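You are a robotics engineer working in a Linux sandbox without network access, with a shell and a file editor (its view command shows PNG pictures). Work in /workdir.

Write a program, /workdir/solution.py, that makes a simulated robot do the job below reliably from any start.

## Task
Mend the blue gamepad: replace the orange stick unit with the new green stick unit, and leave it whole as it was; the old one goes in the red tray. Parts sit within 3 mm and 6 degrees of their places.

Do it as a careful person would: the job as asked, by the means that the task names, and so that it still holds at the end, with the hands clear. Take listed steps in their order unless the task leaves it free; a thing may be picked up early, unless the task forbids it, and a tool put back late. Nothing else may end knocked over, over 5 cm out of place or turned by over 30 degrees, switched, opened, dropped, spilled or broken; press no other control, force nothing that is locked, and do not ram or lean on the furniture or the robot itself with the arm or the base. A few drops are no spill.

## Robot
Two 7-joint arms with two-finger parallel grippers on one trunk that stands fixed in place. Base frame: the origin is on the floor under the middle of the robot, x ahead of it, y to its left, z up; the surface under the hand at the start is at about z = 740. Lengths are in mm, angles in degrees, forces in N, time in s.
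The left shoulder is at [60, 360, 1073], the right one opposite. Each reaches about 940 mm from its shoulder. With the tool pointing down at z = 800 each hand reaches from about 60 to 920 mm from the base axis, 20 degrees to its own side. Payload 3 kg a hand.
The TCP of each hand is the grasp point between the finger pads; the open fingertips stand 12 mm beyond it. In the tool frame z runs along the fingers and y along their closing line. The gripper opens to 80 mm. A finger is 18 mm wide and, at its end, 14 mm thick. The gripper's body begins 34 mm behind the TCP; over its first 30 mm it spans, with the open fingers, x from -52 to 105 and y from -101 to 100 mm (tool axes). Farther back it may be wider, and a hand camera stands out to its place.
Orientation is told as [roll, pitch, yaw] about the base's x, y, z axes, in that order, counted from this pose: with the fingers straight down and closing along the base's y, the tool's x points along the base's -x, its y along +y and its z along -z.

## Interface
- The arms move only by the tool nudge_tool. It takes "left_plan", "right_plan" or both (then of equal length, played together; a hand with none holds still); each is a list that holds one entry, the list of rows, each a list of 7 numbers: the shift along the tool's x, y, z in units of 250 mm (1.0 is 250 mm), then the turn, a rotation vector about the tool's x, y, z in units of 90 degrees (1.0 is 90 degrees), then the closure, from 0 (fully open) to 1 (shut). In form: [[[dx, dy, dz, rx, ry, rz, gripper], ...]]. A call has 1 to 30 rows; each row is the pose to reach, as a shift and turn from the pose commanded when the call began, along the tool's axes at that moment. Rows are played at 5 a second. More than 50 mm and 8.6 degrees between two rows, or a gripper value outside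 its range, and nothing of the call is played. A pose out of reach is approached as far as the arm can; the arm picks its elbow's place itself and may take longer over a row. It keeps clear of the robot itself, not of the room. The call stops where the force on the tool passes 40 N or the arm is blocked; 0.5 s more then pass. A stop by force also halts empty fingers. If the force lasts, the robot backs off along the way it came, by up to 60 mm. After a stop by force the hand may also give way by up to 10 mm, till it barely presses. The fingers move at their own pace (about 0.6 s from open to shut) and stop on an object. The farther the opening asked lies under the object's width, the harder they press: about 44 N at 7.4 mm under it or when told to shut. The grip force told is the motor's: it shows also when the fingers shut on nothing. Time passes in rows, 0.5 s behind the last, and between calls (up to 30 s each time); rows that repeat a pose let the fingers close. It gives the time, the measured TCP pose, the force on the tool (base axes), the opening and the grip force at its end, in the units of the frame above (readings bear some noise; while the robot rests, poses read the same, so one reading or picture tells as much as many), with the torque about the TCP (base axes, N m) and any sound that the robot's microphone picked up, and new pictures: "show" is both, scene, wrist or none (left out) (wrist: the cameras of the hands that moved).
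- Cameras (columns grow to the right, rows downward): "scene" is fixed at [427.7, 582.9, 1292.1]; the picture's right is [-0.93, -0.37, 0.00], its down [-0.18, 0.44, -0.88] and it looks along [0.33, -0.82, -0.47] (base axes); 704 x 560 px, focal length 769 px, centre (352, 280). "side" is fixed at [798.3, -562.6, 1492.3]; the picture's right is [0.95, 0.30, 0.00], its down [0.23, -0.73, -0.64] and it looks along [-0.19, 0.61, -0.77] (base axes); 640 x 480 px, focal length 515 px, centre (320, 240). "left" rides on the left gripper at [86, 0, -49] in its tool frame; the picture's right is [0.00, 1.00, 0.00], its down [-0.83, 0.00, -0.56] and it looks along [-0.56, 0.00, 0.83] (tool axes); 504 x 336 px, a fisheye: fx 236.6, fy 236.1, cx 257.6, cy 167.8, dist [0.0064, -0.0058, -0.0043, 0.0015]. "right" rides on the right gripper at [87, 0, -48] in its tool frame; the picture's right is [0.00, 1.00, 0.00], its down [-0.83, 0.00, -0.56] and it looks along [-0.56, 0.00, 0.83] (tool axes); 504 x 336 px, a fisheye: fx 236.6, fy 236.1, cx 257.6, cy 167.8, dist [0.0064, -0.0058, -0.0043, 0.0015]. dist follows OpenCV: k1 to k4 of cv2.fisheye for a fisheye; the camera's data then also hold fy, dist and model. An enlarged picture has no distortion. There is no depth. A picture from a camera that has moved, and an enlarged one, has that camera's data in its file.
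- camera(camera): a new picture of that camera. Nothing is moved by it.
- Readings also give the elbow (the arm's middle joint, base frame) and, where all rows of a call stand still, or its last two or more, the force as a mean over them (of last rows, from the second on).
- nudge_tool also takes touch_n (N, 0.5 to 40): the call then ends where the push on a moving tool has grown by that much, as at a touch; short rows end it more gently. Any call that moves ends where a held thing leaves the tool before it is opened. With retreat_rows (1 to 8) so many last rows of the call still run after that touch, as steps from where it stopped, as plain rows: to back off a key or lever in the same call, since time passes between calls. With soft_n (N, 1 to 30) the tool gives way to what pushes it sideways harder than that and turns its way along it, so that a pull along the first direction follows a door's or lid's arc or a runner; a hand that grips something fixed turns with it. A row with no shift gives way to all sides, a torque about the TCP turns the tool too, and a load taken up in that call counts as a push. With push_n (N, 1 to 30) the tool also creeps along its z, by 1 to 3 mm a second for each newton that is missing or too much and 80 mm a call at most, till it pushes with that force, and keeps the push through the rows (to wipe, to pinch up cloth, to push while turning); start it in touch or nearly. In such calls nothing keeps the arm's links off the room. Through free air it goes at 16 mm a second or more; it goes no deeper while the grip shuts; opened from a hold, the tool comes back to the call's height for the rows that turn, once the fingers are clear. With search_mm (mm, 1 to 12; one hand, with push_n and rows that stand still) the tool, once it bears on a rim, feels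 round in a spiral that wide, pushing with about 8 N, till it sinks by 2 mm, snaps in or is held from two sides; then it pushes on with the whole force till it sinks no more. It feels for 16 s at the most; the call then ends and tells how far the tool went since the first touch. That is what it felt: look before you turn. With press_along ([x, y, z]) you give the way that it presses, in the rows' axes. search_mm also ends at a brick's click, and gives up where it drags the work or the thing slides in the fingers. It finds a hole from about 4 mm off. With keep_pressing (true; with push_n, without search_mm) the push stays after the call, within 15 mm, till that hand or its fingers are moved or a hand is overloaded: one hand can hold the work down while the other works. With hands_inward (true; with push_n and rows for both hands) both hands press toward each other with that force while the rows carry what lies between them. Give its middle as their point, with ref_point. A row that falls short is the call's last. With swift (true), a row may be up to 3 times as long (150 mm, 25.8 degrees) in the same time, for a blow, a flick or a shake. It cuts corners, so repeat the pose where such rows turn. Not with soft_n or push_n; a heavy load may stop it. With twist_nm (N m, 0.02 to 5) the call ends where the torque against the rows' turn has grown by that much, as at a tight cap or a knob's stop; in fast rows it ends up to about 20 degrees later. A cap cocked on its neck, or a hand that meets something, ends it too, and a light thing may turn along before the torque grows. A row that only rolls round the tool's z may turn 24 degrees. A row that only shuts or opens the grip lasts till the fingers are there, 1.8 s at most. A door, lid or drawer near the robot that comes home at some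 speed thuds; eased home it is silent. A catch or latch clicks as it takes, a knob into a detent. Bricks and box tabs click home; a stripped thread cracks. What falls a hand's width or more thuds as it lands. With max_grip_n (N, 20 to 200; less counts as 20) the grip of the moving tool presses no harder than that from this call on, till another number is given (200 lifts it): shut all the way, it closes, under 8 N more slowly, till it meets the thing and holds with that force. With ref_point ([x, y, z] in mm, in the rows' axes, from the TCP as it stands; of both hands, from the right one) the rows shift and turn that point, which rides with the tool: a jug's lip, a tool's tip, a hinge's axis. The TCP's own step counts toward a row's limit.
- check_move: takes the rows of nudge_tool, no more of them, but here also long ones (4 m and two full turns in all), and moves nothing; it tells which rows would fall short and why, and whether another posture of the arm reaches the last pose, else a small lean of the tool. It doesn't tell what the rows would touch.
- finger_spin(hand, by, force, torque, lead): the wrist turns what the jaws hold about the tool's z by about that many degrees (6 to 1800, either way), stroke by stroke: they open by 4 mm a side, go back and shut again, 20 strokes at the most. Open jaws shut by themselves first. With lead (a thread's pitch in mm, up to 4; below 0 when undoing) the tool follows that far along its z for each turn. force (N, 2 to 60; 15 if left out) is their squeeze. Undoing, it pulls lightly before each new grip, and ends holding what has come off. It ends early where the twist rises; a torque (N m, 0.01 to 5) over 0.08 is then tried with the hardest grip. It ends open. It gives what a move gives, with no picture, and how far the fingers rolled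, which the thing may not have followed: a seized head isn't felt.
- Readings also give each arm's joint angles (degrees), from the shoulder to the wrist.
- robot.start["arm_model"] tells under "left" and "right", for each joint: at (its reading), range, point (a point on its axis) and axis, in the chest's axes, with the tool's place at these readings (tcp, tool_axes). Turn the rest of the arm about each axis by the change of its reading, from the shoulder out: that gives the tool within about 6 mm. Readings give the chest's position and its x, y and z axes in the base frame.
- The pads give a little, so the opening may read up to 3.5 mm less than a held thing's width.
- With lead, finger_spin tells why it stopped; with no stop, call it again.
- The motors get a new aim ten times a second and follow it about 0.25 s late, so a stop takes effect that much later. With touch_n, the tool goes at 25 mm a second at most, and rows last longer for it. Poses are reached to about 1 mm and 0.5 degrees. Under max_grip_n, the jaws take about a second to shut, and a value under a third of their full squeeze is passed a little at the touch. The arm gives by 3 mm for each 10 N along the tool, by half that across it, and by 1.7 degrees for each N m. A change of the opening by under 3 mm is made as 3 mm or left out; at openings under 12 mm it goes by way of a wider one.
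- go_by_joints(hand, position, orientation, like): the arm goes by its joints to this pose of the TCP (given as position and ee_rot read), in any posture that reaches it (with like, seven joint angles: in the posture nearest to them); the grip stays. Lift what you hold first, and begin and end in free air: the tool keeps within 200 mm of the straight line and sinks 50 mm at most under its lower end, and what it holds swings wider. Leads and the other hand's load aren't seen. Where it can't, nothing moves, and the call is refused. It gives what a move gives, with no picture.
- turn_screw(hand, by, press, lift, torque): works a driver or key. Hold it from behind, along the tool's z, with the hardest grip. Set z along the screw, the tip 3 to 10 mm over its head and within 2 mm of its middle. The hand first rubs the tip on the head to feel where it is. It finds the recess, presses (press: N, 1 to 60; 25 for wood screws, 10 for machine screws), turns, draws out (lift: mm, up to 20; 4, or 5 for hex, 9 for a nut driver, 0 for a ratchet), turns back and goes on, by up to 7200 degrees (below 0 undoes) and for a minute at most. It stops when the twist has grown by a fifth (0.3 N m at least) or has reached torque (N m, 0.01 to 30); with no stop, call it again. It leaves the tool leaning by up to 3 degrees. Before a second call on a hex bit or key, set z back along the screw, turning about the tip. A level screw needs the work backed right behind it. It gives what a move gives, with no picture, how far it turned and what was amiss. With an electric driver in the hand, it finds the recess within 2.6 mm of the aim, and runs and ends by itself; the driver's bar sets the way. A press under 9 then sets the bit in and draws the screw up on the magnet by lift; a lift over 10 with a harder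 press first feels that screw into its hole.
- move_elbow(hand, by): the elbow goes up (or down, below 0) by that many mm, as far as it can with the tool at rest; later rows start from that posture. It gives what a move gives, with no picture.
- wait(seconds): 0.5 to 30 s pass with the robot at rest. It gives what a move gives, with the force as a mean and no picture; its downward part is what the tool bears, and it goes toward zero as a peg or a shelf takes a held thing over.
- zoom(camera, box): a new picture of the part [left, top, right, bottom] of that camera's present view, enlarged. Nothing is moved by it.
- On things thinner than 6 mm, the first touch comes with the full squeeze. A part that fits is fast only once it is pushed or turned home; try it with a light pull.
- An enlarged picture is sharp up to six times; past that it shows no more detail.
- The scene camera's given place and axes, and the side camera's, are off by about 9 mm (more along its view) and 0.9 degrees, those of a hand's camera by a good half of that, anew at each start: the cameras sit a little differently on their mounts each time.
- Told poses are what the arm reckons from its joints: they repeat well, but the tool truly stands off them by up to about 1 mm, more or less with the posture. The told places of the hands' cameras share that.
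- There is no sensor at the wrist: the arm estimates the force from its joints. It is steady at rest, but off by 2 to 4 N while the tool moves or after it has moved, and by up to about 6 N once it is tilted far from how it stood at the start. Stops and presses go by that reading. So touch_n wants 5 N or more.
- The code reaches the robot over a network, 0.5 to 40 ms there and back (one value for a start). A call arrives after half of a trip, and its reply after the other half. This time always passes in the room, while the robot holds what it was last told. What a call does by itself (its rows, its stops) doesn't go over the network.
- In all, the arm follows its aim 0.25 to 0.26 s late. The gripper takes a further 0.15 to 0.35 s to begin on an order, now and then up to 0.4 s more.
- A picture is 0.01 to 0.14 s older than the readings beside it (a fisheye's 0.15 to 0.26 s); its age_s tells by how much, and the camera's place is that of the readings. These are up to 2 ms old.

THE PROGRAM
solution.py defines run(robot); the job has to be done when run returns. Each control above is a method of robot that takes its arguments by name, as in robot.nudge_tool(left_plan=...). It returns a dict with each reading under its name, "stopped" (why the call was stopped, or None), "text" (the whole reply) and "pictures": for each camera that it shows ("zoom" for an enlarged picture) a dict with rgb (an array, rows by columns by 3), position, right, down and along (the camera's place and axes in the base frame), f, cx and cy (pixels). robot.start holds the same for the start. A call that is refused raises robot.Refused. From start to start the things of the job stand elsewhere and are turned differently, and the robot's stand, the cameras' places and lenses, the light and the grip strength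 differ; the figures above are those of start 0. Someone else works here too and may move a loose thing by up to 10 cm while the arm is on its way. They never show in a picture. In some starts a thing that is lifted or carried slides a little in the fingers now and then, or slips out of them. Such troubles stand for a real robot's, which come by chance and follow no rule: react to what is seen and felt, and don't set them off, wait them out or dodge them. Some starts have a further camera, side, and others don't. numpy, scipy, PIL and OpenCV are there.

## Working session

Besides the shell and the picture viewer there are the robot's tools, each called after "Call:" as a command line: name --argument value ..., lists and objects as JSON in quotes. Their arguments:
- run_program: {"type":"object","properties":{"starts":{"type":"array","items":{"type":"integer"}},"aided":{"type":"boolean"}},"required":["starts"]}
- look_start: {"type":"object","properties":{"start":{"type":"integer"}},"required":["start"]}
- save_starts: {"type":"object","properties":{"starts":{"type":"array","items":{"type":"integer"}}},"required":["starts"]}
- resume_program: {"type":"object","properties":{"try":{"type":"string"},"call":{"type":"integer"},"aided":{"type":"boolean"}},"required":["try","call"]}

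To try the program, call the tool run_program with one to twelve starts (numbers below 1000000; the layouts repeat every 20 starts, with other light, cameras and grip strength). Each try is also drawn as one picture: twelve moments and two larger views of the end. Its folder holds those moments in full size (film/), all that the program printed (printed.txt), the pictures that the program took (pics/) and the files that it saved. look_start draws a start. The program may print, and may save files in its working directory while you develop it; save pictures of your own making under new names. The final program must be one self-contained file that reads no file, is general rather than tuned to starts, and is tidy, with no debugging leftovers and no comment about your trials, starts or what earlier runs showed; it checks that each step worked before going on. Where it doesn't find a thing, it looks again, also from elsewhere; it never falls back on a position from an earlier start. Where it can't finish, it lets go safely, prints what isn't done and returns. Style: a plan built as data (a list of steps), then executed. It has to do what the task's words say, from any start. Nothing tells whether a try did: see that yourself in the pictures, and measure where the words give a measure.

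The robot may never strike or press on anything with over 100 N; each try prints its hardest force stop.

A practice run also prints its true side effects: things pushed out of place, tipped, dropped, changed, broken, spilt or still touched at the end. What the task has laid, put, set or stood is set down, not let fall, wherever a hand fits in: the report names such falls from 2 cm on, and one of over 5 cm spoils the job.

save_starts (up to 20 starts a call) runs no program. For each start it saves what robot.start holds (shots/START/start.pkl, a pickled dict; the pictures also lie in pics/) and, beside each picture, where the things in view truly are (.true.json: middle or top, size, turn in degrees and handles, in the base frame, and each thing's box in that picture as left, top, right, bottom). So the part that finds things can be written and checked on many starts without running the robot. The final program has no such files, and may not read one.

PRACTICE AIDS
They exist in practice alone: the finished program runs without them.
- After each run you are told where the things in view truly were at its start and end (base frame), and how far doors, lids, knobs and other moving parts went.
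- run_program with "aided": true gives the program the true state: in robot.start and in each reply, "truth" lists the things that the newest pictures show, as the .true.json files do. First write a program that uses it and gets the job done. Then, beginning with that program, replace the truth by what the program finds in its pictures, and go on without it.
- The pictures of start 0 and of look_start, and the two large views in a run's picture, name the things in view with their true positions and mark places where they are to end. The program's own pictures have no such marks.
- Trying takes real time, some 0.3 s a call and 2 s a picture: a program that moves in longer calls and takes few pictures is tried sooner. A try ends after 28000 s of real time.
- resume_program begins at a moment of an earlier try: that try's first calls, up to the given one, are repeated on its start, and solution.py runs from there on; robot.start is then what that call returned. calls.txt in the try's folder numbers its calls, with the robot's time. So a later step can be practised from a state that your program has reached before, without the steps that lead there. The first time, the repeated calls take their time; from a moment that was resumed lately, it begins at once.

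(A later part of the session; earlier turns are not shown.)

```bash
cd /workdir && cat src/p6_job.py
```

```text
# ---------------------------------------------------------------- the job

BENCH = 745.0       # about the height of the work surface, until it has been measured
HEADROOM = 52.0     # above the board, nothing on it stands higher
SURE = 0.6          # the share of an outline that has to lie on edges for a thing to count as seen


class Part:
    """A loose part. Its frame lies where the TCP grips it, `height` above its foot; it looks
    the same after `period` degrees of yaw (0: it is round)."""

    def __init__(self, name, solids, colour, period, height, width, gap, shut, yaw, room, play):
        self.name, self.colour, self.period, self.height = name, colour, period, height
        self.width, self.gap, self.shut, self.yaw = width, gap, shut, yaw
        self.room, self.play = room, play
        self.solids = moved(solids, Pose([0, 0, -height]))
        self.top = max(solid.points[:, 2].max() for solid in self.solids)
        self.pose = self.seat = self.home = self.spot = None

    def on(self, support):
        return support @ Pose([0, 0, self.height])

    @property
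    def middle(self):
        return self.pose @ [0, 0, (self.top - self.height) / 2]


def stick_unit(name, colour):
    return Part(name, unit_shape(colour), colour, 180, 28, 5, 18, 0, 0, 26, (1, 0.2, 1, 0, 3, 6))


def thumb_grip(name):
    return Part(name, THUMB, 'black', 0, 16.5, 19, 36, 18.2, 90, 30, (1, 0.2, 0.1, 0, 3, 0))


class Job:
    def __init__(self, robot):
        self.left, self.right = Hand(robot, 'left'), Hand(robot, 'right')
        self.parts = {part.name: part for part in (
            thumb_grip('right thumb grip'), thumb_grip('left thumb grip'),
            Part('cover', COVER, 'white', 360, 25.5, 43, 60, 0, 90, 48, (3, 0.2, 2, 0.3, 5, 0.5)),
            stick_unit('old unit', 'orange'), stick_unit('new unit', 'green'), stick_unit('sound unit', 'green'))}
        for name, seat in (('right thumb grip', SOCKETS[0] @ THUMB_SEAT), ('left thumb grip', SOCKETS[1] @ THUMB_SEAT),
                           ('cover', COVER_SEAT)):
            self.parts[name].seat = self.parts[name].home = self.parts[name].on(seat)
        self.gamepad = self.board = self.tray = None
        self.level = BENCH

    # ------------------------------------------------------------ what is known

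    def set_gamepad(self, pose):
        self.gamepad = pose
        for part in self.parts.values():
            if part.seat:
                part.pose = pose @ part.seat

    def gamepad_body(self, leeway=(0,) * 6, without=None):
        mounted = [moved(part.solids, part.seat) for part in self.parts.values() if part.seat and part is not without]
        return Body(sum(mounted, GAMEPAD), self.gamepad, leeway)

    def surroundings(self, part):
        loose = [Body(other.solids, other.pose) for other in self.parts.values()
                 if other is not part and other.pose and not other.seat]
        return loose + [self.gamepad_body(without=part)]

    # ------------------------------------------------------------ moving about

    def go(self, hand, goal):
        """Takes a hand to a pose, passing over all that stands on the board."""
        below = 12.0
        if hand.load:
            points = np.concatenate([solid.points for solid in hand.load.solids])
            below = max(below, -(hand.load.held @ points @ hand.aim.R.T)[:, 2].min())
        hand.travel(goal, self.level + HEADROOM + below)

    def withdraw(self, hand):
        if np.linalg.norm(hand.aim.p - hand.rest.p) > 5:
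            if hand.aim.p[2] < self.level + 150:
                self.go(hand, Pose(hand.aim.p * [1, 1, 0] + [-30, 0, self.level + 170], hand.aim.R))
            self.go(hand, hand.rest)

    def call(self, hand):
        """Makes room for a hand to work."""
        self.withdraw(self.left if hand is self.right else self.right)
        if self.right.calibrated and not hand.calibrated:
            self.calibrate(hand)
        return hand

    def stance(self, hand, part, point):
        """The tool's axes for taking a part at a point: leaning back where the place is far out."""
        across = (self.board.pose.inverse() @ point)[0]
        lean = 12 if across > self.board.size[0] / 2 - 55 or np.linalg.norm((point - hand.shoulder)[:2]) > 790 else 0
        return pointing(self.gamepad.yaw + part.yaw, lean)

    def nearer_hand(self, point):
        if point[1] < self.gamepad.p[1] + 60:
            return self.right
        return min(self.left, self.right, key=lambda hand: np.linalg.norm(point - hand.shoulder))

    # ------------------------------------------------------------ looking

    def lookouts(self):
        """Wide pictures of the bench, from one place after another."""
        for hand, place in ((self.right, (600, -40, 1000)), (self.right, (640, -170, 980)),
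                            (self.left, (640, 130, 980)), (self.right, (520, -40, 1060))):
            self.go(self.call(hand), Pose(place, DOWNWARD))
            yield hand.look_wide()

    def find_gamepad(self, view):
        """Finds the board and, roughly, the gamepad on it; tells whether both are there."""
        boards = patches(view, 'board', self.level, (400, 800), 3)
        if not boards:
            return False
        self.board = min(boards, key=lambda patch: abs(patch.size[0] - 260))
        blue = [patch.points for patch in patches(view, 'blue', self.level + 15, (30, 220), 5)
                if self.board.reaches(patch.pose.p, -15)]
        if not blue:
            return False
        shell = Patch(np.concatenate(blue))
        self.set_gamepad(upright(shell.pose @ [10, 0, -15], shell.pose.yaw))
        return 130 < shell.size[1] < 200

    def find_tray(self, view):
        trays = [patch for patch in patches(view, 'red', self.level + 20, (85, 135), 3)
                 if self.board.reaches(patch.pose.p, 40)]
        if trays:
            self.tray = trays[0]
        return bool(trays)

    def survey(self):
        """Finds the board, the gamepad and the tray, and bare places for the parts."""
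        for view in self.lookouts():
            if self.find_gamepad(view) and self.find_tray(view):
                break
        else:
            raise Trouble('the board, the gamepad and the tray were not all seen')
        self.calibrate(self.right)
        gamepad = self.gamepad
        self.find_gamepad(view)
        self.find_tray(view)
        self.set_gamepad(gamepad)
        taken = []
        for name, wanted in (('cover', (-70, -130)), ('new unit', (-85, 0)),
                             ('right thumb grip', (-65, -215)), ('left thumb grip', (5, -125))):
            part = self.parts[name]
            spot = bare_spot(view, self.board, self.gamepad @ [*wanted, 0], part.room, taken)
            part.spot = upright([*spot[:2], self.level], self.gamepad.yaw)
            taken.append((spot, 0.7 * part.room))

    def calibrate(self, hand):
        """Finds how a camera sits on its hand, from the hand's own pads and the gamepad."""
        middle = self.gamepad @ [0, 0, 30]
        self.go(hand, Pose(middle + [-20, 0, 110], DOWNWARD))
        hand.look_wide()
        hand.set_jaws(80)
        wide_open = hand.look(hand.pose.p, 65)
        hand.set_jaws(0)
        shut = hand.look(hand.pose.p, 30)
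        hand.set_jaws(36)
        wide_open.hand, shut.hand = hand_shape(80), hand_shape(0)
        gamepad = self.gamepad_body((15, 15, 9, 0, 0, 3))
        sights = [(hand.look(middle, 90), gamepad), (shut, shut.hand)]
        fit(sights[:1], slack=24)
        fit(sights, slack=8, camera=hand.camera)
        if hand is self.right:
            self.set_gamepad(gamepad.pose)
            self.go(hand, Pose(self.gamepad @ [0, -10, 120], pointing(90)))
            sights.append((hand.look(self.gamepad @ [0, 0, 30], 80), self.gamepad_body((9, 9, 9, 0, 0, 3))))
            fit(sights, slack=10, camera=hand.camera)
        sights.append((wide_open, wide_open.hand))
        for slack in (3, 0):
            fit(sights, slack=slack, camera=hand.camera)
        if min(body.match for _, body in sights) < SURE:
            raise Trouble(f'the {hand.side} camera could not be calibrated')
        hand.calibrated = True
        if hand is self.right:
            self.level = np.mean([body.pose.p[2] for _, body in sights if not body.held])
            self.set_gamepad(gamepad.pose)

    def see_gamepad(self, hand, slack=3.0):
        """Measures the gamepad anew from where the hand is."""
        view = hand.look(self.gamepad @ [5, 0, 28], 72)
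        body = self.gamepad_body((3, 3, 0.4, 0, 0, 2))
        others = [Body(hand.load.solids, hand.load.held, held=True)] if hand.load else []
        fit([(view, body)], others, slack)
        fit([(view, body)], others)
        if body.match < 0.5:
            raise Trouble('the gamepad is not where it was')
        self.set_gamepad(body.pose)
        return view

    def see_part(self, hand, part, slack=4.0):
        """Measures a part anew from where the hand is; tells whether it is still there."""
        view = hand.look(part.middle, part.room)
        lean = 0 if part.seat or part.pose.tilt < 1 else 2
        body = best_fit(view, part.solids, [part.pose], (4, 4, 0.1 if part.colour == 'black' else 1, lean, lean, 5 * bool(part.period)), slack,
                        self.surroundings(part))
        if body.match >= SURE:
            part.pose = body.pose
        return body.match >= SURE

    def see_load(self, hand):
        """Measures how the part lies in the fingers."""
        part = hand.load
        view = hand.look(hand.pose @ part.held @ [0, 0, -part.height / 2], part.room)
        body = best_fit(view, part.solids, [part.held], part.play, 3.0, held=True)
        if body.match >= SURE:
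            part.held = body.pose

    def identify(self, hand, part, point):
        """Looks for a part, lying in any way, about a point; tells whether it is there."""
        self.go(hand, Pose(point + 75 * UP, self.stance(hand, part, point)))
        view = hand.look(point, part.room + 12)
        yaws = np.arange(0, part.period or 1, 15)
        guesses = [part.on(upright([*point[:2], self.level], yaw)) for yaw in yaws]
        body = best_fit(view, part.solids, guesses, (9, 9, 3, 8, 8, 9 * bool(part.period)), 14, self.surroundings(part))
        if body.match >= SURE:
            part.pose, part.seat = body.pose, None
        return body.match >= SURE

    def search(self, part):
        """Looks over the bench for a part whose place is not known."""
        part.pose = part.seat = None
        for view in self.lookouts():
            for patch in patches(view, part.colour, self.level + 8, (3, 45), 5):
                point = patch.pose.p
                off = np.abs(self.gamepad.inverse() @ point)
                if self.board.reaches(point, 30) and (off[0] > 45 or off[1] > 80):
                    if self.identify(self.call(self.nearer_hand(point)), part, point):
                        return
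        raise Trouble(f'the {part.name} is nowhere to be seen')

    def tell_units_apart(self):
        """Finds out which socket holds the orange unit."""
        hand = self.call(self.right)
        old, new, sound = (self.parts[name] for name in ('old unit', 'new unit', 'sound unit'))
        self.go(hand, Pose(self.gamepad @ [0, 0, 85], pointing(self.gamepad.yaw)))
        view = self.see_gamepad(hand)
        rows, columns = np.nonzero(coloured(view, 'orange'))
        spots = self.gamepad.inverse() @ view.on_level(np.c_[columns, rows], self.level + 20)
        counts = [(np.abs(spots - socket.p)[:, :2] < 14).all(axis=1).sum() for socket in SOCKETS]
        if max(counts) < 3 * min(counts) + 50:
            raise Trouble('the orange unit cannot be told from the other')
        worn = int(np.argmax(counts))
        old.seat = new.home = old.on(SOCKETS[worn])
        sound.seat = sound.on(SOCKETS[1 - worn])
        self.set_gamepad(self.gamepad)

    # ------------------------------------------------------------ handling

    def steady_gamepad(self):
        """The left hand presses the gamepad down on the bare shell beside the cover."""
        hand = self.left
        self.withdraw(self.right)
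        hand.set_jaws(0)
        axes = self.gamepad.R @ pointing(90, 60, toward=90)
        touch = Pose(self.gamepad @ [-18, 49, 26] - 12 * axes[:, 2] + 9 * axes[:, 0], axes)
        self.go(hand, touch.shifted([0, 60, 120]))
        hand.move(touch.shifted(8 * UP))
        hand.move(touch.shifted(-3 * UP), pace=3, touch_n=5)
        hand.move(hand.aim, dwell=8, push_n=24, keep_pressing=True, press_along=list(axes.T @ -UP))
        if abs(hand.pose.p[2] - touch.p[2]) > 5:
            raise Trouble('the left hand does not rest on the gamepad')

    def free_gamepad(self):
        hand = self.left
        hand.move(hand.aim.shifted(28 * UP), pace=8)
        hand.move(hand.aim.shifted([0, 60, 100]))
        self.withdraw(hand)

    def take(self, part):
        latched = part.seat and part.name == 'cover'
        if part.pose is None:
            self.search(part)
        if latched:
            self.steady_gamepad()
            hand, axes = self.right, self.gamepad.R @ pointing(90, 15, toward=-90)
        else:
            hand = self.call(self.nearer_hand(part.pose.p))
            axes = self.stance(hand, part, part.pose.p)
        for _ in range(3):
            hover = Pose(part.pose.p + (part.top + 24) * UP, axes)
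            self.go(hand, hover)
            hand.set_jaws(part.gap)
            if part.seat:
                self.see_gamepad(hand)
            elif not self.see_part(hand, part):
                part.pose = None
                raise Trouble(f'the {part.name} is no longer where it was')
            if np.linalg.norm((part.pose.p - hover.p)[:2]) < 3:
                break
        grip = Pose(part.pose.p + 9 * np.linalg.norm(np.cross(axes[:, 2], part.pose.R[:, 2])) * UP, axes)
        hand.move(Pose([*grip.p[:2], hover.p[2] - 6], axes))
        hand.move(grip, pace=6, touch_n=8)
        if np.linalg.norm(hand.pose.p - grip.p) > 2.5:
            raise Trouble(f'the fingers met something on the way to the {part.name}')
        hand.set_jaws(part.shut, max_grip_n=45)
        if abs(hand.opening - part.width) > 3:
            raise Trouble(f'the fingers did not shut on the {part.name}')
        hand.load, part.held = part, hand.pose.inverse() @ part.pose
        part.held.p[1] = 0
        mounted, part.pose, part.seat = part.seat, None, None
        hand.move(hand.aim.shifted(12 * UP), pace=3)
        hand.move(hand.aim.shifted((24 if mounted else 6) * UP), pace=12)
        if latched:
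            self.free_gamepad()
        self.see_load(hand)
        return hand

    def destination(self, hand, part, where):
        if where == 'home':
            place = self.gamepad @ part.home
        elif where == 'tray':
            place = part.on(upright([*self.tray.pose.p[:2], self.level + 4], self.gamepad.yaw))
        else:
            place = part.on(part.spot)
        spin = wrap((hand.aim @ part.held).yaw - place.yaw)
        if part.period:
            spin = part.period * round(spin / part.period)
        return place @ upright([0, 0, 0], spin)

    def put(self, hand, part, where):
        lift = {'home': 36 if part.name == 'cover' else 16, 'tray': 26, 'board': 12}[where]
        hover = (self.destination(hand, part, where) @ part.held.inverse()).shifted(lift * UP)
        if where == 'home':
            self.go(hand, hover.shifted(-(62 if part.name == 'cover' else 30) * hover.R[:, 0] + 30 * UP))
            self.see_gamepad(hand)
            hover = (self.destination(hand, part, where) @ part.held.inverse()).shifted(lift * UP)
        self.go(hand, hover)
        self.see_load(hand)
        place = self.destination(hand, part, where)
        goal = place @ part.held.inverse()
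        hand.move(goal.shifted((lift - 3) * UP))
        hand.move(goal.shifted(-1.5 * UP), pace=4, touch_n=7)
        allowed = 4 if where != 'home' else {'white': 3, 'black': 6}.get(part.colour, 1.8)
        if where == 'home' and hand.pose.p[2] - goal.p[2] > allowed:
            hand.push(12)
        if hand.pose.p[2] - goal.p[2] > allowed:
            raise Trouble(f'the {part.name} did not go down into its place')
        hand.set_jaws(part.gap)
        hand.load, part.pose = None, place
        hand.move(hand.aim.shifted((part.top + 24) * UP), pace=15)
        if not self.see_part(hand, part):
            part.pose = None
            raise Trouble(f'the {part.name} is not seen in its place')
        if where == 'home':
            part.seat = part.home

    def press_home(self, name, force):
        """Presses on top of a mounted part with the shut fingers."""
        hand, part = self.right, self.parts[name]
        top = Pose(part.pose @ [0, 0, part.top + 12], pointing(self.gamepad.yaw + 90))
        self.go(hand, top.shifted(14 * UP))
        hand.set_jaws(0)
        hand.move(top.shifted(-3 * UP), pace=3, touch_n=6)
        clicked, reached = hand.push(force)
        print(name, clicked, reached.p - top.p, self.level)
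        hand.move(top.shifted(24 * UP), pace=15)
        hand.set_jaws(60)
        self.see_part(hand, part)

    def bring(self, name, where):
        part = self.parts[name]
        for attempt in range(3):
            try:
                self.put(self.take(part), part, where)
                return
            except Trouble as trouble:
                print(trouble)
                if self.left.load or self.right.load or attempt == 2:
                    raise

    def clear_hands(self):
        for hand in (self.left, self.right):
            self.withdraw(hand)


PLAN = [
    ('survey',),
    ('bring', 'new unit', 'board'),
    ('bring', 'right thumb grip', 'board'),
    ('bring', 'left thumb grip', 'board'),
    ('bring', 'cover', 'board'),
    ('tell_units_apart',),
    ('bring', 'old unit', 'tray'),
    ('bring', 'new unit', 'home'),
    ('bring', 'cover', 'home'),
    ('press_home', 'cover', 26),
    ('bring', 'left thumb grip', 'home'),
    ('press_home', 'left thumb grip', 8),
    ('bring', 'right thumb grip', 'home'),
    ('press_home', 'right thumb grip', 8),
    ('clear_hands',),
]


def run(robot):
    job = Job(robot)
    for action, *arguments in PLAN:
        try:
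            getattr(job, action)(*arguments)
        except Trouble as trouble:
            print('Not done:', action, *arguments, '-', trouble)
            return
    print('The gamepad is mended.')
```

```bash
cd /workdir && cat src/p1_geometry.py src/p2_vision.py
```

```text
import cv2
import numpy as np
from scipy.ndimage import map_coordinates
from scipy.spatial import ConvexHull
from scipy.spatial.transform import Rotation

UP = np.array([0.0, 0.0, 1.0])
DOWNWARD = np.diag([-1.0, 1.0, -1.0])


# ---------------------------------------------------------------- geometry

def turn(vector):
    """The rotation matrix of a rotation vector in degrees."""
    return Rotation.from_rotvec(np.array(vector, float), degrees=True).as_matrix()


def turn_vector(matrix):
    return Rotation.from_matrix(matrix).as_rotvec(degrees=True)


def wrap(angle, period=360.0):
    return (angle + period / 2) % period - period / 2


class Pose:
    """A place p and axes R; `pose @ x` carries a pose or points into the outer frame."""

    def __init__(self, p=(0, 0, 0), R=np.eye(3)):
        self.p, self.R = np.array(p, float), np.array(R, float)

    def __matmul__(self, other):
        if isinstance(other, Pose):
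            return Pose(self.p + self.R @ other.p, self.R @ other.R)
        return self.p + np.asarray(other, float) @ self.R.T

    def inverse(self):
        return Pose(-self.R.T @ self.p, self.R.T)

    def shifted(self, by):
        return Pose(self.p + by, self.R)

    def nudged(self, step):
        """Shifted by step[:3] and turned by step[3:], both in the outer frame's axes."""
        return Pose(self.p + step[:3], turn(step[3:]) @ self.R)

    @property
    def yaw(self):
        return np.degrees(np.arctan2(self.R[1, 0] - self.R[0, 1], self.R[0, 0] + self.R[1, 1]))

    @property
    def tilt(self):
        return np.degrees(np.arccos(np.clip(self.R[2, 2], -1, 1)))


def upright(p, yaw=0.0):
    return Pose(p, turn(yaw * UP))


class Solid:
    """A convex piece of a thing. Its outline stands out in `tint`; without one it only hides."""

    def __init__(self, points, tint=None):
        self.points, self.tint = np.array(points, float), tint
        self.planes = np.unique(ConvexHull(self.points).equations.round(6), axis=0)

    def entry(self, origin, rays):
        """How far along each ray it is first met; infinite where the ray misses it."""
        gap = -(self.planes[:, :3] @ origin + self.planes[:, 3])
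        rate = rays @ self.planes[:, :3].T
        along = gap / np.where(np.abs(rate) < 1e-9, 1e-9, rate)
        near = np.where(rate <= -1e-9, along, 0).max(axis=1)
        far = np.where(rate > -1e-9, along, np.inf).min(axis=1)
        return np.where(near < far, near, np.inf)


def block(xs, ys, zs, tint=None):
    return Solid([(x, y, z) for x in xs for y in ys for z in zs], tint)


def lathed(x, y, profile, tint=None):
    """A round, upright solid from (radius, height) pairs."""
    angles = np.linspace(0, 2 * np.pi, 28, endpoint=False)
    return Solid([(x + r * np.cos(a), y + r * np.sin(a), z) for r, z in profile for a in angles], tint)


# ---------------------------------------------------------------- pictures

TINTS = {
    'not blue': lambda r, g, b: np.maximum(r, g) - b,
    'warm': lambda r, g, b: r - b,
    'light': lambda r, g, b: (r + g + b) / 3,
    'dark': lambda r, g, b: -np.maximum(np.maximum(r, g), b),
    'white': lambda r, g, b: np.minimum(np.minimum(r, g), b),
    'green': lambda r, g, b: 200 * (g - np.maximum(r, b)) / (r + g + b + 40),
    'orange': lambda r, g, b: 400 * np.minimum(r - g, g - b) / (r + g + b + 40),
}


class Camera:
    """A hand's camera: its pose on the tool, its wide lens and the gains that make grey grey."""

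    def __init__(self, picture, tool):
        axes = np.array([picture['right'], picture['down'], picture['along']], float).T
        self.pose = tool.inverse() @ Pose(picture['position'], Rotation.from_matrix(axes).as_matrix())
        self.leeway = np.array([5, 5, 5, 1, 1, 1.0])
        self.wide, self.gains = picture, np.ones(3, np.float32)

    def balance(self, picture):
        pixels = np.asarray(picture['rgb'], np.float32).reshape(-1, 3)
        pixels = pixels[pixels.min(axis=1) > 25]
        level = pixels.mean(axis=1, keepdims=True)
        self.gains = 150 / np.median(level) / np.median(pixels / level, axis=0)


class View:
    """One picture, with the pose and the shape of the hand that took it."""

    def __init__(self, picture, camera, tool, hand):
        self.rgb = np.asarray(picture['rgb'], np.float32) * camera.gains
        self.camera, self.tool, self.hand = camera, tool, hand
        self.focal = np.array([picture['f'], picture.get('fy', picture['f'])], float)
        self.centre = np.array([picture['cx'], picture['cy']], float) - 0.5
        self.bend = [*picture['dist'][::-1], 1] if picture.get('model') == 'fisheye' else None
        self.tinted = {}

    @property
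    def eye(self):
        return self.tool @ self.camera.pose

    def project(self, points):
        eye = self.eye
        q = (np.asarray(points, float) - eye.p) @ eye.R
        if self.bend is None:
            return self.centre + self.focal * q[..., :2] / np.maximum(q[..., 2:], 1.0)
        radius = np.maximum(np.hypot(q[..., 0], q[..., 1]), 1e-9)
        angle = np.arctan2(radius, q[..., 2])
        scale = angle * np.polyval(self.bend, angle ** 2) / radius
        return self.centre + self.focal * q[..., :2] * scale[..., None]

    def rays(self, pixels):
        q = (np.asarray(pixels, float) - self.centre) / self.focal
        depth = np.ones_like(q[..., :1])
        if self.bend is not None:
            angle = radius = np.maximum(np.linalg.norm(q, axis=-1, keepdims=True), 1e-9)
            for _ in range(4):
                angle = radius / np.polyval(self.bend, angle ** 2)
            q, depth = q * np.sin(angle) / radius, np.cos(angle)
        rays = np.concatenate([q, depth], -1) @ self.eye.R.T
        return rays / np.linalg.norm(rays, axis=-1, keepdims=True)

    def on_level(self, pixels, z):
        rays, origin = self.rays(pixels), self.eye.p
        return origin + rays * (z - origin[2]) / rays[..., 2:]

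    def pixels_per_mm(self, point):
        return self.focal[0] / max((point - self.eye.p) @ self.eye.R[:, 2], 30.0)

    def holds(self, pixels, margin=0):
        return ((pixels >= margin) & (pixels <= np.array(self.rgb.shape[1::-1]) - 1 - margin)).all(-1)

    def sample(self, tint, pixels, blur):
        if (tint, blur) not in self.tinted:
            plain = TINTS[tint](*np.moveaxis(self.rgb, -1, 0))
            self.tinted[tint, blur] = cv2.GaussianBlur(plain, (0, 0), blur)
        return map_coordinates(self.tinted[tint, blur], [pixels[..., 1], pixels[..., 0]], order=1, mode='nearest')

    def fall(self, tint, inner, outer, blur):
        """How much a tint falls from the inner to the outer pixels; for 'any', how the colour changes."""
        if tint == 'any':
            return np.hypot(self.fall('light', inner, outer, blur), self.fall('warm', inner, outer, blur)) * 0.7
        return self.sample(tint, inner, blur) - self.sample(tint, outer, blur)


# ---------------------------------------------------------------- fitting shapes to pictures

class Body:
    """A shape at a pose: in the base frame or, if `held`, in the tool's. A fit may shift and
    turn it by about `leeway` (mm and degrees in that frame's axes; 0 keeps it fixed)."""

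    def __init__(self, solids, pose, leeway=(0,) * 6, held=False):
        self.solids, self.pose, self.held = solids, pose, held
        self.leeway = np.array(leeway, float)
        self.match = self.seen = 0.0

    def placed(self, view):
        return view.tool @ self.pose if self.held else self.pose


class Outline:
    """Points on those rims of a body that a view should show, and the edges found near them."""

    def __init__(self, view, body, others=()):
        self.view, self.body = view, body
        pose = body.placed(view)
        self.scale = view.pixels_per_mm(pose.p)
        rims = [self.rim(solid, pose) for solid in body.solids if solid.tint]
        self.points, self.normals, self.tints = (np.concatenate(part) for part in zip(*rims))
        self.pixels = view.project(pose @ self.points)
        self.keep(view.holds(self.pixels, 3))
        self.keep(~self.hidden(pose, [body, view.hand, *others]))
        self.edges, self.weights = self.pixels, np.zeros(len(self.pixels))

    def rim(self, solid, pose):
        pixels = self.view.project(pose @ solid.points)
        start = cv2.convexHull(pixels.astype(np.float32), returnPoints=False).ravel()
        end = np.roll(start, -1)
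        sides = pixels[end] - pixels[start]
        lengths = np.maximum(np.linalg.norm(sides, axis=1), 1e-6)
        marks = np.r_[0, np.cumsum(lengths)]
        count = int(np.clip(marks[-1] / max(2.0, 0.8 * self.scale), 8, 240))
        at = (np.arange(count) + 0.5) * marks[-1] / count
        side = np.searchsorted(marks, at) - 1
        share = ((at - marks[side]) / lengths[side])[:, None]
        points = solid.points[start[side]] * (1 - share) + solid.points[end[side]] * share
        normals = (sides[:, ::-1] * [1, -1] / lengths[:, None])[side]
        return points, normals, np.full(count, solid.tint, 'U12')

    def keep(self, chosen):
        self.points, self.normals = self.points[chosen], self.normals[chosen]
        self.tints, self.pixels = self.tints[chosen], self.pixels[chosen]

    def hidden(self, pose, bodies):
        """Which points lie behind a solid, or in front of one of their own tint."""
        origin = self.view.eye.p
        distance = np.linalg.norm(pose @ self.points - origin, axis=1)
        rays = self.view.rays(self.pixels + self.normals * max(1.0, 0.6 * self.scale))
        lost = np.zeros(len(rays), bool)
        for body in set(bodies):
            inward = body.placed(self.view).inverse()
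            for solid in body.solids:
                entry = solid.entry(inward @ origin, rays @ inward.R.T)
                lost |= (entry < distance - 1.5) | (np.isfinite(entry) & (self.tints == solid.tint))
        return lost

    def steps(self, shifts, width):
        """The fall of the tint across each point (rows) when moved by each of the shifts."""
        falls = np.zeros(shifts.shape[:2])
        for tint in set(self.tints):
            mine = self.tints == tint
            at = self.pixels[mine, None] + shifts[mine]
            across = self.normals[mine, None] * width
            falls[mine] = self.view.fall(tint, at - across, at + across, width)
        return falls

    def slide(self, slack):
        """Moves the whole outline by up to `slack` mm to where it fits best; gives its score."""
        if len(self.pixels) < 6:
            return 0.0
        pace = max(1.0, round(max(0.5, slack / 16) * self.scale))
        line = np.arange(-round(slack * self.scale / pace), round(slack * self.scale / pace) + 1) * pace
        shifts = np.stack(np.meshgrid(line, line), -1).reshape(-1, 2)
        falls = self.steps(np.broadcast_to(shifts, (len(self.pixels), *shifts.shape)), pace)
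        scores = (np.tanh(falls / 15) * np.where(self.tints == 'any', 0.3, 1)[:, None]).mean(axis=0)
        self.pixels = self.pixels + shifts[scores.argmax()]
        return scores.max()

    def find_edges(self, reach):
        """Looks across each point, `reach` mm either way, for a near and strong edge."""
        span = max(2.0, reach * self.scale)
        line = np.arange(-np.ceil(span * 2) - 1, np.ceil(span * 2) + 2) / 2
        falls = self.steps(self.normals[:, None] * line[:, None], 1.0)
        middle = falls[:, 1:-1]
        peaks = np.where((middle >= falls[:, :-2]) & (middle > falls[:, 2:]), np.maximum(middle, 0), 0)
        best = (peaks * np.exp(-(line[1:-1] / span) ** 2)).argmax(axis=1)
        rows = np.arange(len(best))
        before, top, after = (falls[rows, best + k] for k in range(3))
        fine = 0.25 * (before - after) / np.minimum(before - 2 * top + after, -1e-6)
        self.edges = self.pixels + self.normals * (line[best + 1] + np.clip(fine, -0.25, 0.25))[:, None]
        self.weights = np.clip((peaks[rows, best] - 2) / 8, 0, 1)

    def misses(self):
        """How far (mm) each point stands off its edge."""
        pixels = self.view.project(self.body.placed(self.view) @ self.points)
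        return ((pixels - self.edges) * self.normals).sum(axis=1) / self.scale


def settle(outlines, movers, origins, softness):
    """Robust least squares on the poses of the movers, each tied to its origin by its leeway."""
    free = [(mover, axis) for mover in movers for axis in np.flatnonzero(mover.leeway)]
    weights = np.concatenate([outline.weights for outline in outlines])
    ties = np.array([mover.leeway[axis] ** -2 for mover, axis in free])
    for _ in range(3):
        misses = np.concatenate([outline.misses() for outline in outlines])
        slopes, strain = [], []
        for mover, axis in free:
            pose, origin = mover.pose, origins[mover]
            mover.pose = pose.nudged(np.eye(6)[axis] * 0.01)
            slopes.append((np.concatenate([outline.misses() for outline in outlines]) - misses) / 0.01)
            mover.pose = pose
            strain.append(np.r_[pose.p - origin.p, turn_vector(pose.R @ origin.R.T)][axis])
        slopes = np.array(slopes)
        trust = weights / (1 + (misses / softness) ** 2) ** 2 / 0.4 ** 2
        step = -np.linalg.solve((slopes * trust) @ slopes.T + np.diag(ties), slopes @ (trust * misses) + ties * strain)
        for (mover, axis), amount in zip(free, step):
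            mover.pose = mover.pose.nudged(np.eye(6)[axis] * amount)


def fit(sights, others=(), slack=0.0, camera=None):
    """Fits bodies (and the camera's mount, if given) to pictures; sights are (view, body) pairs.
    Each body is left with `match`, the share of its outline that lies on edges, and `seen`."""
    bodies = list(dict.fromkeys(body for _, body in sights))
    movers = bodies + ([camera] if camera else [])
    origins = {mover: mover.pose for mover in movers}
    for round_number, reach in enumerate((1.6, 1.6, 1.0, 0.6)):
        outlines = [Outline(view, body, others) for view, body in sights]
        for outline in outlines:
            if slack and round_number == 0:
                outline.slide(slack)
            outline.find_edges(reach)
        if any(mover.leeway.any() for mover in movers):
            settle(outlines, movers, origins, reach / 2 + (slack if round_number == 0 else 0))
    for body in bodies:
        hits = [(np.abs(o.misses()) < max(0.45, 0.8 / o.scale)) & (o.weights > 0.1) for o in outlines if o.body is body]
        body.seen = sum(map(len, hits))
        body.match = sum(map(np.sum, hits)) / max(body.seen, 20)
    return outlines
```

```bash
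cd /workdir && cat src/p3_shapes.py src/p4_finding.py dev/tail_hooks.py dev/jb.py dev/smoke.py dev/none.py
```

```text
# ---------------------------------------------------------------- shapes (mm, z up from the foot)

def hand_shape(opening):
    """The black pads, the fingers and the palm, in the tool's frame."""
    inner = opening / 2 if opening > 1 else -1.57
    solids = [block((-31, 31), (-101, 101), (-100, -34))]
    for side in (-1, 1):
        solids += [
            Solid([(x, side * (inner + y), z) for y in (0, 10)
                   for x, z in ((8.66, 9.4), (8.66, -5.5), (-9, -6.0), (-9, 9))], 'dark'),
            Solid([(x, side * (inner + y), z) for x in (-9.5, 9.5)
                   for y, z in ((8.2, -5), (16.5, -5), (25, -34), (34, -34))]),
            block((-8.5, 8.5), (side * (inner + 11), side * (inner + 15)), (-5, 9))]
        if opening > 70:
            solids.append(block((-11, 11), (side * (inner - 1.5), side * (inner + 2)), (-7, 13)))
    return Body(solids, Pose(), held=True)


def unit_shape(colour):
    """A stick unit: two coloured plates on a metal case, and the stem."""
    plates = [block((-7.8, 7.8), (side * 7.65, side * 10.85), (0.15, 13.25), colour) for side in (-1, 1)]
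    return plates + [block((-8.7, 8.7), (-7.8, 7.8), (0, 13.9)), block((-8.9, 8.9), (-8, 8), (14.1, 14.2), 'any'),
                     lathed(0, 0, [(3.08, 14.2), (3.08, 27.4), (1.35, 30.9)], 'any')]


def moved(solids, pose):
    return [Solid(pose @ solid.points, solid.tint) for solid in solids]


# The gamepad's origin is on the board under the cover's middle; its handles point along -x.
BUTTON = [(4.86, 26.4), (4.86, 26.8), (3.7, 28.2)]
GAMEPAD = [
    lathed(24.7, -54.5, BUTTON, 'not blue'), lathed(14.15, -65.05, BUTTON, 'not blue'),
    lathed(14.15, -43.9, BUTTON, 'not blue'),
    block((2.7, 25.4), (50.55, 58.25), (25.3, 28.15), 'not blue'),
    block((10.2, 17.9), (43.05, 65.75), (25.3, 28.15), 'not blue'),
    block((26.3, 29.6), (7.2, 15), (25.4, 25.8), 'not blue'),
    block((26.3, 29.6), (-15, -7.2), (25.4, 25.8), 'not blue'),
    block((22.3, 32), (-40, 40), (2, 25.1)), block((-22, 22), (-40, 40), (2, 14.8)),
    block((-30, 22), (35.4, 70), (2, 25.1)), block((-30, 22), (-70, -35.4), (2, 25.1))]
COVER = [
    Solid([(sx * (21.95 - a), sy * (35.15 - b), z) for sx in (-1, 1) for sy in (-1, 1)
           for a, b, z in ((0.6, 0.6, 18.35), (0, 0.6, 17.75), (0.6, 0, 17.75), (0, 0.6, 0), (0.6, 0, 0))], 'white'),
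    block((12.3, 15.6), (-12.05, 12.05), (18.35, 18.45), 'orange'),
    *(lathed(-3, y, [(7.45, 18.35), (7.45, 18.45)], 'any') for y in (-17.7, 17.7))]
THUMB = [lathed(0, 0, [(10.5, 10), (10.5, 15.6), (9, 17)], 'dark'), lathed(0, 0, [(6, 0), (6, 10)], 'dark')]
COVER_SEAT = Pose([0, 0, 15.05])
SOCKETS = [Pose([-3, y, 10.5]) for y in (-17.7, 17.7)]
THUMB_SEAT = Pose([0, 0, 21.3])



# ---------------------------------------------------------------- finding things

COLOURS = {
    'board': lambda r, g, b: (r > 1.25 * b) & (g > 1.08 * b) & (r > g) & (r < 1.6 * g) & (r > 12),
    'blue': lambda r, g, b: (b > 1.3 * r + 5) & (b > 1.1 * g),
    'red': lambda r, g, b: (r > 2.2 * g + 10) & (r > 2.2 * b) & (g < 1.5 * b + 25),
    'green': lambda r, g, b: (g > 1.15 * r + 4) & (g > 1.15 * b + 4),
    'orange': lambda r, g, b: (r > 1.7 * g + 10) & (g > 1.4 * b + 5),
    'white': lambda r, g, b: (b > 0.85 * r) & (r > 0.85 * b) & (g > 70),
    'black': lambda r, g, b: np.maximum(r, b) < 0.55 * cv2.medianBlur(
        np.maximum(r, b).clip(0, 255).astype(np.uint8), 41),
}


class Patch:
    """A patch of one colour, as it would lie on a level surface; yaw is that of its short side."""

    def __init__(self, points):
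        flat = points[:, :2].astype(np.float32)
        middle, size, angle = cv2.minAreaRect(flat)
        self.pose = upright([*middle, points[0, 2]], wrap(angle + (90 if size[0] > size[1] else 0), 180))
        self.points, self.size = points, np.sort(size)

    def reaches(self, points, margin=0.0):
        return (np.abs((self.pose.inverse() @ points)[..., :2]) < self.size / 2 + margin).all(-1)


def coloured(view, colour):
    return COLOURS[colour](*np.moveaxis(cv2.GaussianBlur(view.rgb, (0, 0), 0.7), -1, 0))


def patches(view, colour, z, lengths, bridge=1):
    """The patches of a colour whose long side is within `lengths`; `bridge` pixels of gap are closed."""
    mask = cv2.morphologyEx(coloured(view, colour).astype(np.uint8), cv2.MORPH_CLOSE, np.ones((bridge, bridge)))
    found = []
    for contour in cv2.findContours(mask, cv2.RETR_LIST, cv2.CHAIN_APPROX_NONE)[0]:
        pixels = contour[:, 0]
        if len(pixels) > 3 and cv2.contourArea(contour, True) <= 0 and view.rays(pixels)[:, 2].max() < -0.15:
            found.append(Patch(view.on_level(pixels, z)))
    return [patch for patch in found if lengths[0] < patch.size[1] < lengths[1]]


def best_fit(view, solids, guesses, leeway, slack, others=(), held=False):
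    """The body that fits a picture best, starting from the likeliest of the guessed poses."""
    if len(guesses) > 4:
        guesses = sorted(guesses, key=lambda guess: -Outline(view, Body(solids, guess, held=held), others).slide(slack))
    bodies = []
    for guess, reach in [(guesses[0], 0)] + [(guess, slack) for guess in guesses[:4]]:
        bodies.append(Body(solids, guess, leeway, held))
        fit([(view, bodies[-1])], others, reach)
        if reach:
            fit([(view, bodies[-1])], others)
    return max(bodies, key=lambda body: body.match)


def bare_spot(view, board, wanted, room, taken):
    """The place on the board nearest to `wanted` that has `room` mm of bare board round it;
    `taken` lists further (middle, radius) circles to keep off."""
    lines = [np.arange(8 - side / 2, side / 2 - 8, 2.0) for side in board.size]
    points = board.pose @ np.stack(np.meshgrid(*lines, [0.0], indexing='ij'), -1)[:, :, 0]
    pixels = view.project(points)
    bare = map_coordinates(coloured(view, 'board').astype(np.uint8), [pixels[..., 1], pixels[..., 0]], order=0)
    clearance = 2 * cv2.distanceTransform(cv2.medianBlur(bare, 3), cv2.DIST_L2, 5)
    for middle, radius in taken:
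        clearance = np.minimum(clearance, np.linalg.norm((points - middle)[..., :2], axis=-1) - radius)
    cost = np.linalg.norm(points - wanted, axis=-1) + 20 * np.maximum(room - clearance, 0)
    return points.reshape(-1, 3)[np.where(board.reaches(points, -0.8 * room), cost, np.inf).argmin()]




# ======================= dev hooks
import pickle as _pk, time as _time, traceback as _tb, sys as _sys
np.set_printoptions(suppress=True, precision=1, linewidth=200)
_LOG=open('log.txt','w',buffering=1); _N=[0]; _SPY=[None]; _JOB=[None]
def log(*a): _LOG.write(' '.join(map(str,a))+'\n')
def _tag():
    f=_sys._getframe(2); names=[]
    while f:
        if isinstance(f.f_locals.get('self'),Job) and not f.f_code.co_name.startswith('_'):
            p=f.f_locals.get('part'); names.append(f.f_code.co_name+(':'+p.name.replace(' ','_') if isinstance(p,Part) and not names else ''))
        f=f.f_back
    return '<'.join(names[:2])
def _pp(p): return f"{p.p.round(1)} y{p.yaw:.1f} t{p.tilt:.1f}"
def _tr(point,r=45):
    out=[]
    for t in (_SPY[0].truth or []):
        if 'centre' in t and any(w in t['name'] for w in ('stick','thumb','gamepad')) and 'leaflet' not in t['name'] and np.linalg.norm(np.array(t['centre'])-point)<r:
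            out.append(f"{t['name'].split()[0]}{[int(c) for c in t['centre']]}y{t['yaw']:.0f}t{t['tilt']}")
    return ' '.join(out).replace(', ',',')
_view=Hand.view
def _v(self,picture):
    v=_view(self,picture)
    if picture is not self.camera.wide:
        _N[0]+=1; v.n=_N[0]; d=dict(picture); j=_JOB[0]; tag=_tag()
        P=lambda p:None if p is None else (p.p,p.R)
        d.update(tool=P(self.pose),opening=self.opening,side=self.side,mount=P(self.camera.pose),gains=self.camera.gains,tag=tag,truth=_SPY[0].truth,
                 gamepad=P(j.gamepad),level=j.level,load=self.load and self.load.name,parts={n:dict(pose=P(p.pose),seat=P(p.seat),held=P(getattr(p,'held',None))) for n,p in j.parts.items()})
        d['jpg']=cv2.imencode('.png',np.asarray(d.pop('rgb')))[1]
        _pk.dump(d,open(f'v{_N[0]:03d}.pkl','wb')); log('  view',_N[0],self.side,tag)
    return v
Hand.view=_v
_bf=best_fit
def best_fit(view,*a,**k):
    t=_time.process_time(); b=_bf(view,*a,**k); p=b.placed(view)
    log(f"     fit {b.match:.2f}/{b.seen}",_pp(p),('held '+str(b.pose.p.round(1))+str(turn_vector(b.pose.R@DOWNWARD).round(0))) if b.held else '',_tr(p.p,25),f'{_time.process_time()-t:.1f}s')
    return b
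_fit=fit
def fit(sights,others=(),slack=0.0,camera=None):
    o=_fit(sights,others,slack,camera)
    if not slack and _sys._getframe(1).f_code.co_name!='best_fit':
        log('     fit',' | '.join(f"{b.match:.2f}/{b.seen} "+('' if b.held else _pp(b.pose)) for _,b in sights))
    return o
_move=Hand.move
def _m(self,goal,*a,**k):
    ok=_move(self,goal,*a,**k); r=self.reply
    extra=[l.replace('the force on the tool changed by as much as was asked','touch').split('; the commanded pose now')[0] for l in r['text'].split('\n') if l.strip() and not l.startswith(('left_','right_','time_s','chest')) and 'joints allow' not in l]
    log(f"#{_SPY[0].n} t{r['time_s']:.0f}",self.side[0],goal.p.round(1),'err',(self.pose.p-goal.p).round(1),f"{np.linalg.norm(turn_vector(self.pose.R@goal.R.T)):.1f}",'F',self.force.round(0).astype(int),'o',self.opening,'g',r[self.side+'_finger_force'],' '.join(f'{x}={y}' for x,y in k.items() if x not in('dwell','pace','press_along')),extra or '')
    return ok
Hand.move=_m
class _Spy:
    def __init__(s,robot): s._r=robot; s.start=robot.start; s.Refused=robot.Refused; s.n=0; s.truth=robot.start.get('truth')
    def __getattr__(s,name):
        f=getattr(s._r,name)
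        def g(**k):
            r=f(**k); s.n+=1
            if r.get('pictures') and 'truth' in r: s.truth=r['truth']
            return r
        return g
_init=Job.__init__
def _i(self,robot): _init(self,robot); _JOB[0]=self
Job.__init__=_i
_bring=Job.bring
def _b(self,*a): log('=====',*a); return _bring(self,*a)
Job.bring=_b
def _ti(self,*a): Exception.__init__(self,*a); log('!!!!!',*a)
Trouble.__init__=_ti
_run=run
_print=print
def print(*a):
    log('PRINT',*a)
    if str(a[0]).startswith(('Not','The','Trace')): _print(*a)
def run(robot):
    _SPY[0]=_Spy(robot)
    try: _run(_SPY[0])
    except Exception: log(_tb.format_exc()); _print(_tb.format_exc().strip().split('\n')[-1][:200])
import sys; sys.path.insert(0,'/workdir/dev')
import glob,pickle,json,time,re
for _f in sorted(glob.glob('/workdir/src/p*.py')): exec(compile(open(_f).read(),_f,'exec'))
from pm import mont
_src=open('/workdir/dev/core.py').read(); exec(_src[_src.index('def draw'):])
np.set_printoptions(suppress=True,precision=2,linewidth=200)
def rundir(r):
    return glob.glob(f'/workdir/runs/{int(r):03d}_*')[0] if '_' not in str(r) else f'/workdir/runs/{r}'
class _FR:
    def __init__(s): s.start=pickle.load(open('/workdir/shots/0/start.pkl','rb'))
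_fr=_FR()
def state(r,n):
    d=pickle.load(open(f'{rundir(r)}/v{n:03d}.pkl','rb')); d['rgb']=cv2.imdecode(d['jpg'],-1)
    j=Job(_fr); P=lambda x:None if x is None else Pose(*x)
    j.gamepad=P(d['gamepad']); j.level=d['level']
    for k,p in d['parts'].items():
        q=j.parts[k]; q.pose,q.seat,q.held=P(p['pose']),P(p['seat']),P(p['held'])
    h=getattr(j,d['side']); h.pose=h.aim=P(d['tool']); h.opening=d['opening']; h.camera.pose=P(d['mount']); h.camera.gains=d['gains']; h.load=j.parts.get(d['load'])
    v=h.view(d); v.d=d; v.n=n; return j,h,v
def tags(r):
    return [(int(w[1]),w[2],' '.join(w[3:])) for w in map(str.split,open(f'{rundir(r)}/log.txt')) if w and w[0]=='view']
def shown(v,b,others=(),k=1,crop=None,gain=1.):
    o=Outline(v,b,others); o.find_edges(.6); return draw(v,[o],k,crop,gain)
def raw(v,gain=1.): return np.clip(v.rgb*gain,0,255).astype(np.uint8)
def redo(r,n,k=1):
    j,h,v=state(r,n); tag=v.d['tag']; h.look=lambda *a:v; bodies=[]
    g=globals(); f0=g['fit']
    def f(s,others=(),*a,**kw):
        o=f0(s,others,*a,**kw); bodies.append((s[0][1],others)); return o
    g['fit']=f
    try:
        name=tag.split('<')[0].split(':'); part=j.parts.get(name[1].replace('_',' ')) if len(name)>1 else None
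        if name[0]=='see_gamepad': j.see_gamepad(h)
        elif name[0]=='see_load': j.see_load(h)
        elif name[0]=='see_part': j.see_part(h,part)
    except Trouble as t: print(t)
    finally: g['fit']=f0
    if not bodies: return (f'{r}/{n} {tag}',raw(v))
    b,o=max(bodies[1:] or bodies,key=lambda x:x[0].match)
    return (f'{r}/{n} {tag} {b.match:.2f}',shown(v,b,o,k))
if __name__=='__main__':
    cols=int(sys.argv[1]); size=int(sys.argv[2]); ims=[]
    for a in sys.argv[3:]:
        if '=' in a: r=a.rstrip('=')
        elif a.startswith('r'): ims.append((f'{r}/{a}',raw(state(r,int(a[1:]))[2])))
        else: ims.append(redo(r,int(a)))
    mont(ims,cols,(size,size))
import pickle,runpy,os,tempfile
os.chdir(tempfile.mkdtemp())
class R:
    start=pickle.load(open('/workdir/shots/0/start.pkl','rb'))
    class Refused(Exception): pass
    def __getattr__(s,n): return lambda **k: dict(s.start,stopped=None,text='')
runpy.run_path('/workdir/solution.py')['run'](R())
```

```bash
cd /workdir && ls runs | tail -12; for s in 24 25 26 35 36; do echo "== $s"; grep -E "heard|PRINT|!!!" runs/020_start$s/log.txt | cut -c1-170; done; echo; echo "== 33"; cut -c1-200 runs/020_start33/log.txt
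```

```text
019_start3
019_start8
020_start22
020_start24
020_start25
020_start26
020_start27
020_start29
020_start31
020_start33
020_start35
020_start36
== 24
#120 t153 r [678.6 -99.8 802. ] err [-0.3  0.1 -0.2] 0.3 F [ 3 -2  0] o 43.1 g 33.1  ['heard: pop']
#219 t269 r [679.2 -99.2 793.2] err [ 0.1  0.1 -1.5] 0.2 F [-8 -6 26] o 0.0 g 25.6 push_n=26 ['heard: snap']
PRINT cover True [ 0.1  0.4 -1.5] 746.1807701545255
PRINT left thumb grip False [ 1.   0.6 -1.8] 746.1807701545255
PRINT right thumb grip False [ 0.5  0.6 -1.8] 746.1807701545255
PRINT The gamepad is mended.
== 25
#119 t147 r [629.4   0.3 790.1] err [0.2 0.1 0.5] 0.1 F [ 1 -1  3] o 43.2 g 40.9 max_grip_n=45 ['heard: pop']
#218 t259 r [630.4  -0.8 793.8] err [ 0.   0.1 -1.2] 0.2 F [-10  -8  25] o 0.0 g 28.8 push_n=26 ['heard: snap']
PRINT cover True [ 0.6  0.1 -1.1] 747.0492463459249
PRINT left thumb grip False [ 0.5  0.8 -1.7] 747.0492463459249
PRINT right thumb grip False [ 1.   0.9 -1.8] 747.0492463459249
PRINT The gamepad is mended.
== 26
#120 t149 r [628.9  50.1 801.5] err [ 0.2  0.  -0.4] 0.1 F [-1  1  0] o 43.0 g 34.5  ['heard: pop']
PRINT cover False [ 0.4  0.2 -0.6] 746.3479231943031
PRINT left thumb grip False [ 0.6 -0.2 -2.6] 746.3479231943031
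PRINT right thumb grip False [ 1.   0.7 -1.9] 746.3479231943031
PRINT The gamepad is mended.
== 35
!!!!! the left thumb grip is not seen in its place
PRINT the left thumb grip is not seen in its place
#119 t152 l [675.2  64.2 829.6] err [-0.2 -1.3 -0.1] 0.1 F [-1  2  1] o 17.9 g 0.1  ['heard: thud, thud']
!!!!! the left thumb grip is no longer where it was
PRINT the left thumb grip is no longer where it was
#240 t316 r [629.    0.4 801.8] err [-0.2 -0.4 -0.1] 0.1 F [-1  0  0] o 43.1 g 34.2  ['heard: pop']
PRINT cover False [ 0.5  0.1 -0.6] 746.5659073607299
PRINT left thumb grip False [ 0.5  0.7 -2.1] 746.5659073607299
!!!!! the right thumb grip is no longer where it was
PRINT the right thumb grip is no longer where it was
!!!!! the right thumb grip is no longer where it was
PRINT the right thumb grip is no longer where it was
!!!!! the right thumb grip is no longer where it was
PRINT the right thumb grip is no longer where it was
PRINT Not done: bring right thumb grip home - the right thumb grip is no longer where it was
== 36
#120 t149 r [629.7 -49.1 803. ] err [ 0.  -0.2 -0.1] 0.1 F [ 0  0 -1] o 43.0 g 41.9  ['heard: pop']
#219 t262 r [629.8 -48.9 794.6] err [ 0.1  0.  -1.4] 0.2 F [-11  -5  25] o 0.0 g 25.3 push_n=26 ['heard: snap']
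PRINT cover True [-0.2  0.3 -1.4] 747.7766487178023
PRINT left thumb grip False [ 1.3 -0.1 -1.6] 747.7766487178023
PRINT right thumb grip False [ 0.6  0.7 -2.1] 747.7766487178023
PRINT The gamepad is mended.

== 33
#1 t2 l [ 480.  430. 1000.] err [ 0.1 -0.1  0.4] 0.1 F [ 0 -1  1] o 80.0 g 0.0  
#2 t4 r [ 600.  -40. 1000.] err [-0.3 -0.5 -0.6] 0.2 F [ 2 -1  2] o 80.0 g 0.0  
  view 1 right lookouts<survey
#5 t7 r [615.2 -48.6 885. ] err [ 0.3 -0.6 -0.1] 0.1 F [0 0 1] o 80.0 g 0.1  
  view 2 right calibrate<survey
  view 3 right calibrate<survey
#10 t11 r [615.3 -48.8 885. ] err [ 0.1 -0.3  0.1] 0.1 F [0 0 1] o 0.0 g 25.4  
  view 4 right calibrate<survey
#13 t14 r [615.3 -48.9 885. ] err [ 0.1 -0.2  0.1] 0.1 F [0 0 0] o 36.0 g 0.1  
  view 5 right calibrate<survey
#16 t19 r [639.1 -59.8 861.7] err [-0.2 -0.2 -0.2] 0.2 F [1 0 1] o 36.0 g 0.2  
  view 6 right calibrate<survey
     fit 0.41/727 [640.3 -53.7 741.2] y1.5 t0.0 | 0.80/82  | 0.18/760 [633.9 -43.5 743.5] y2.8 t0.0 | 0.20/80 
!!!!! the right camera could not be calibrated
PRINT Not done: survey - the right camera could not be calibrated
```

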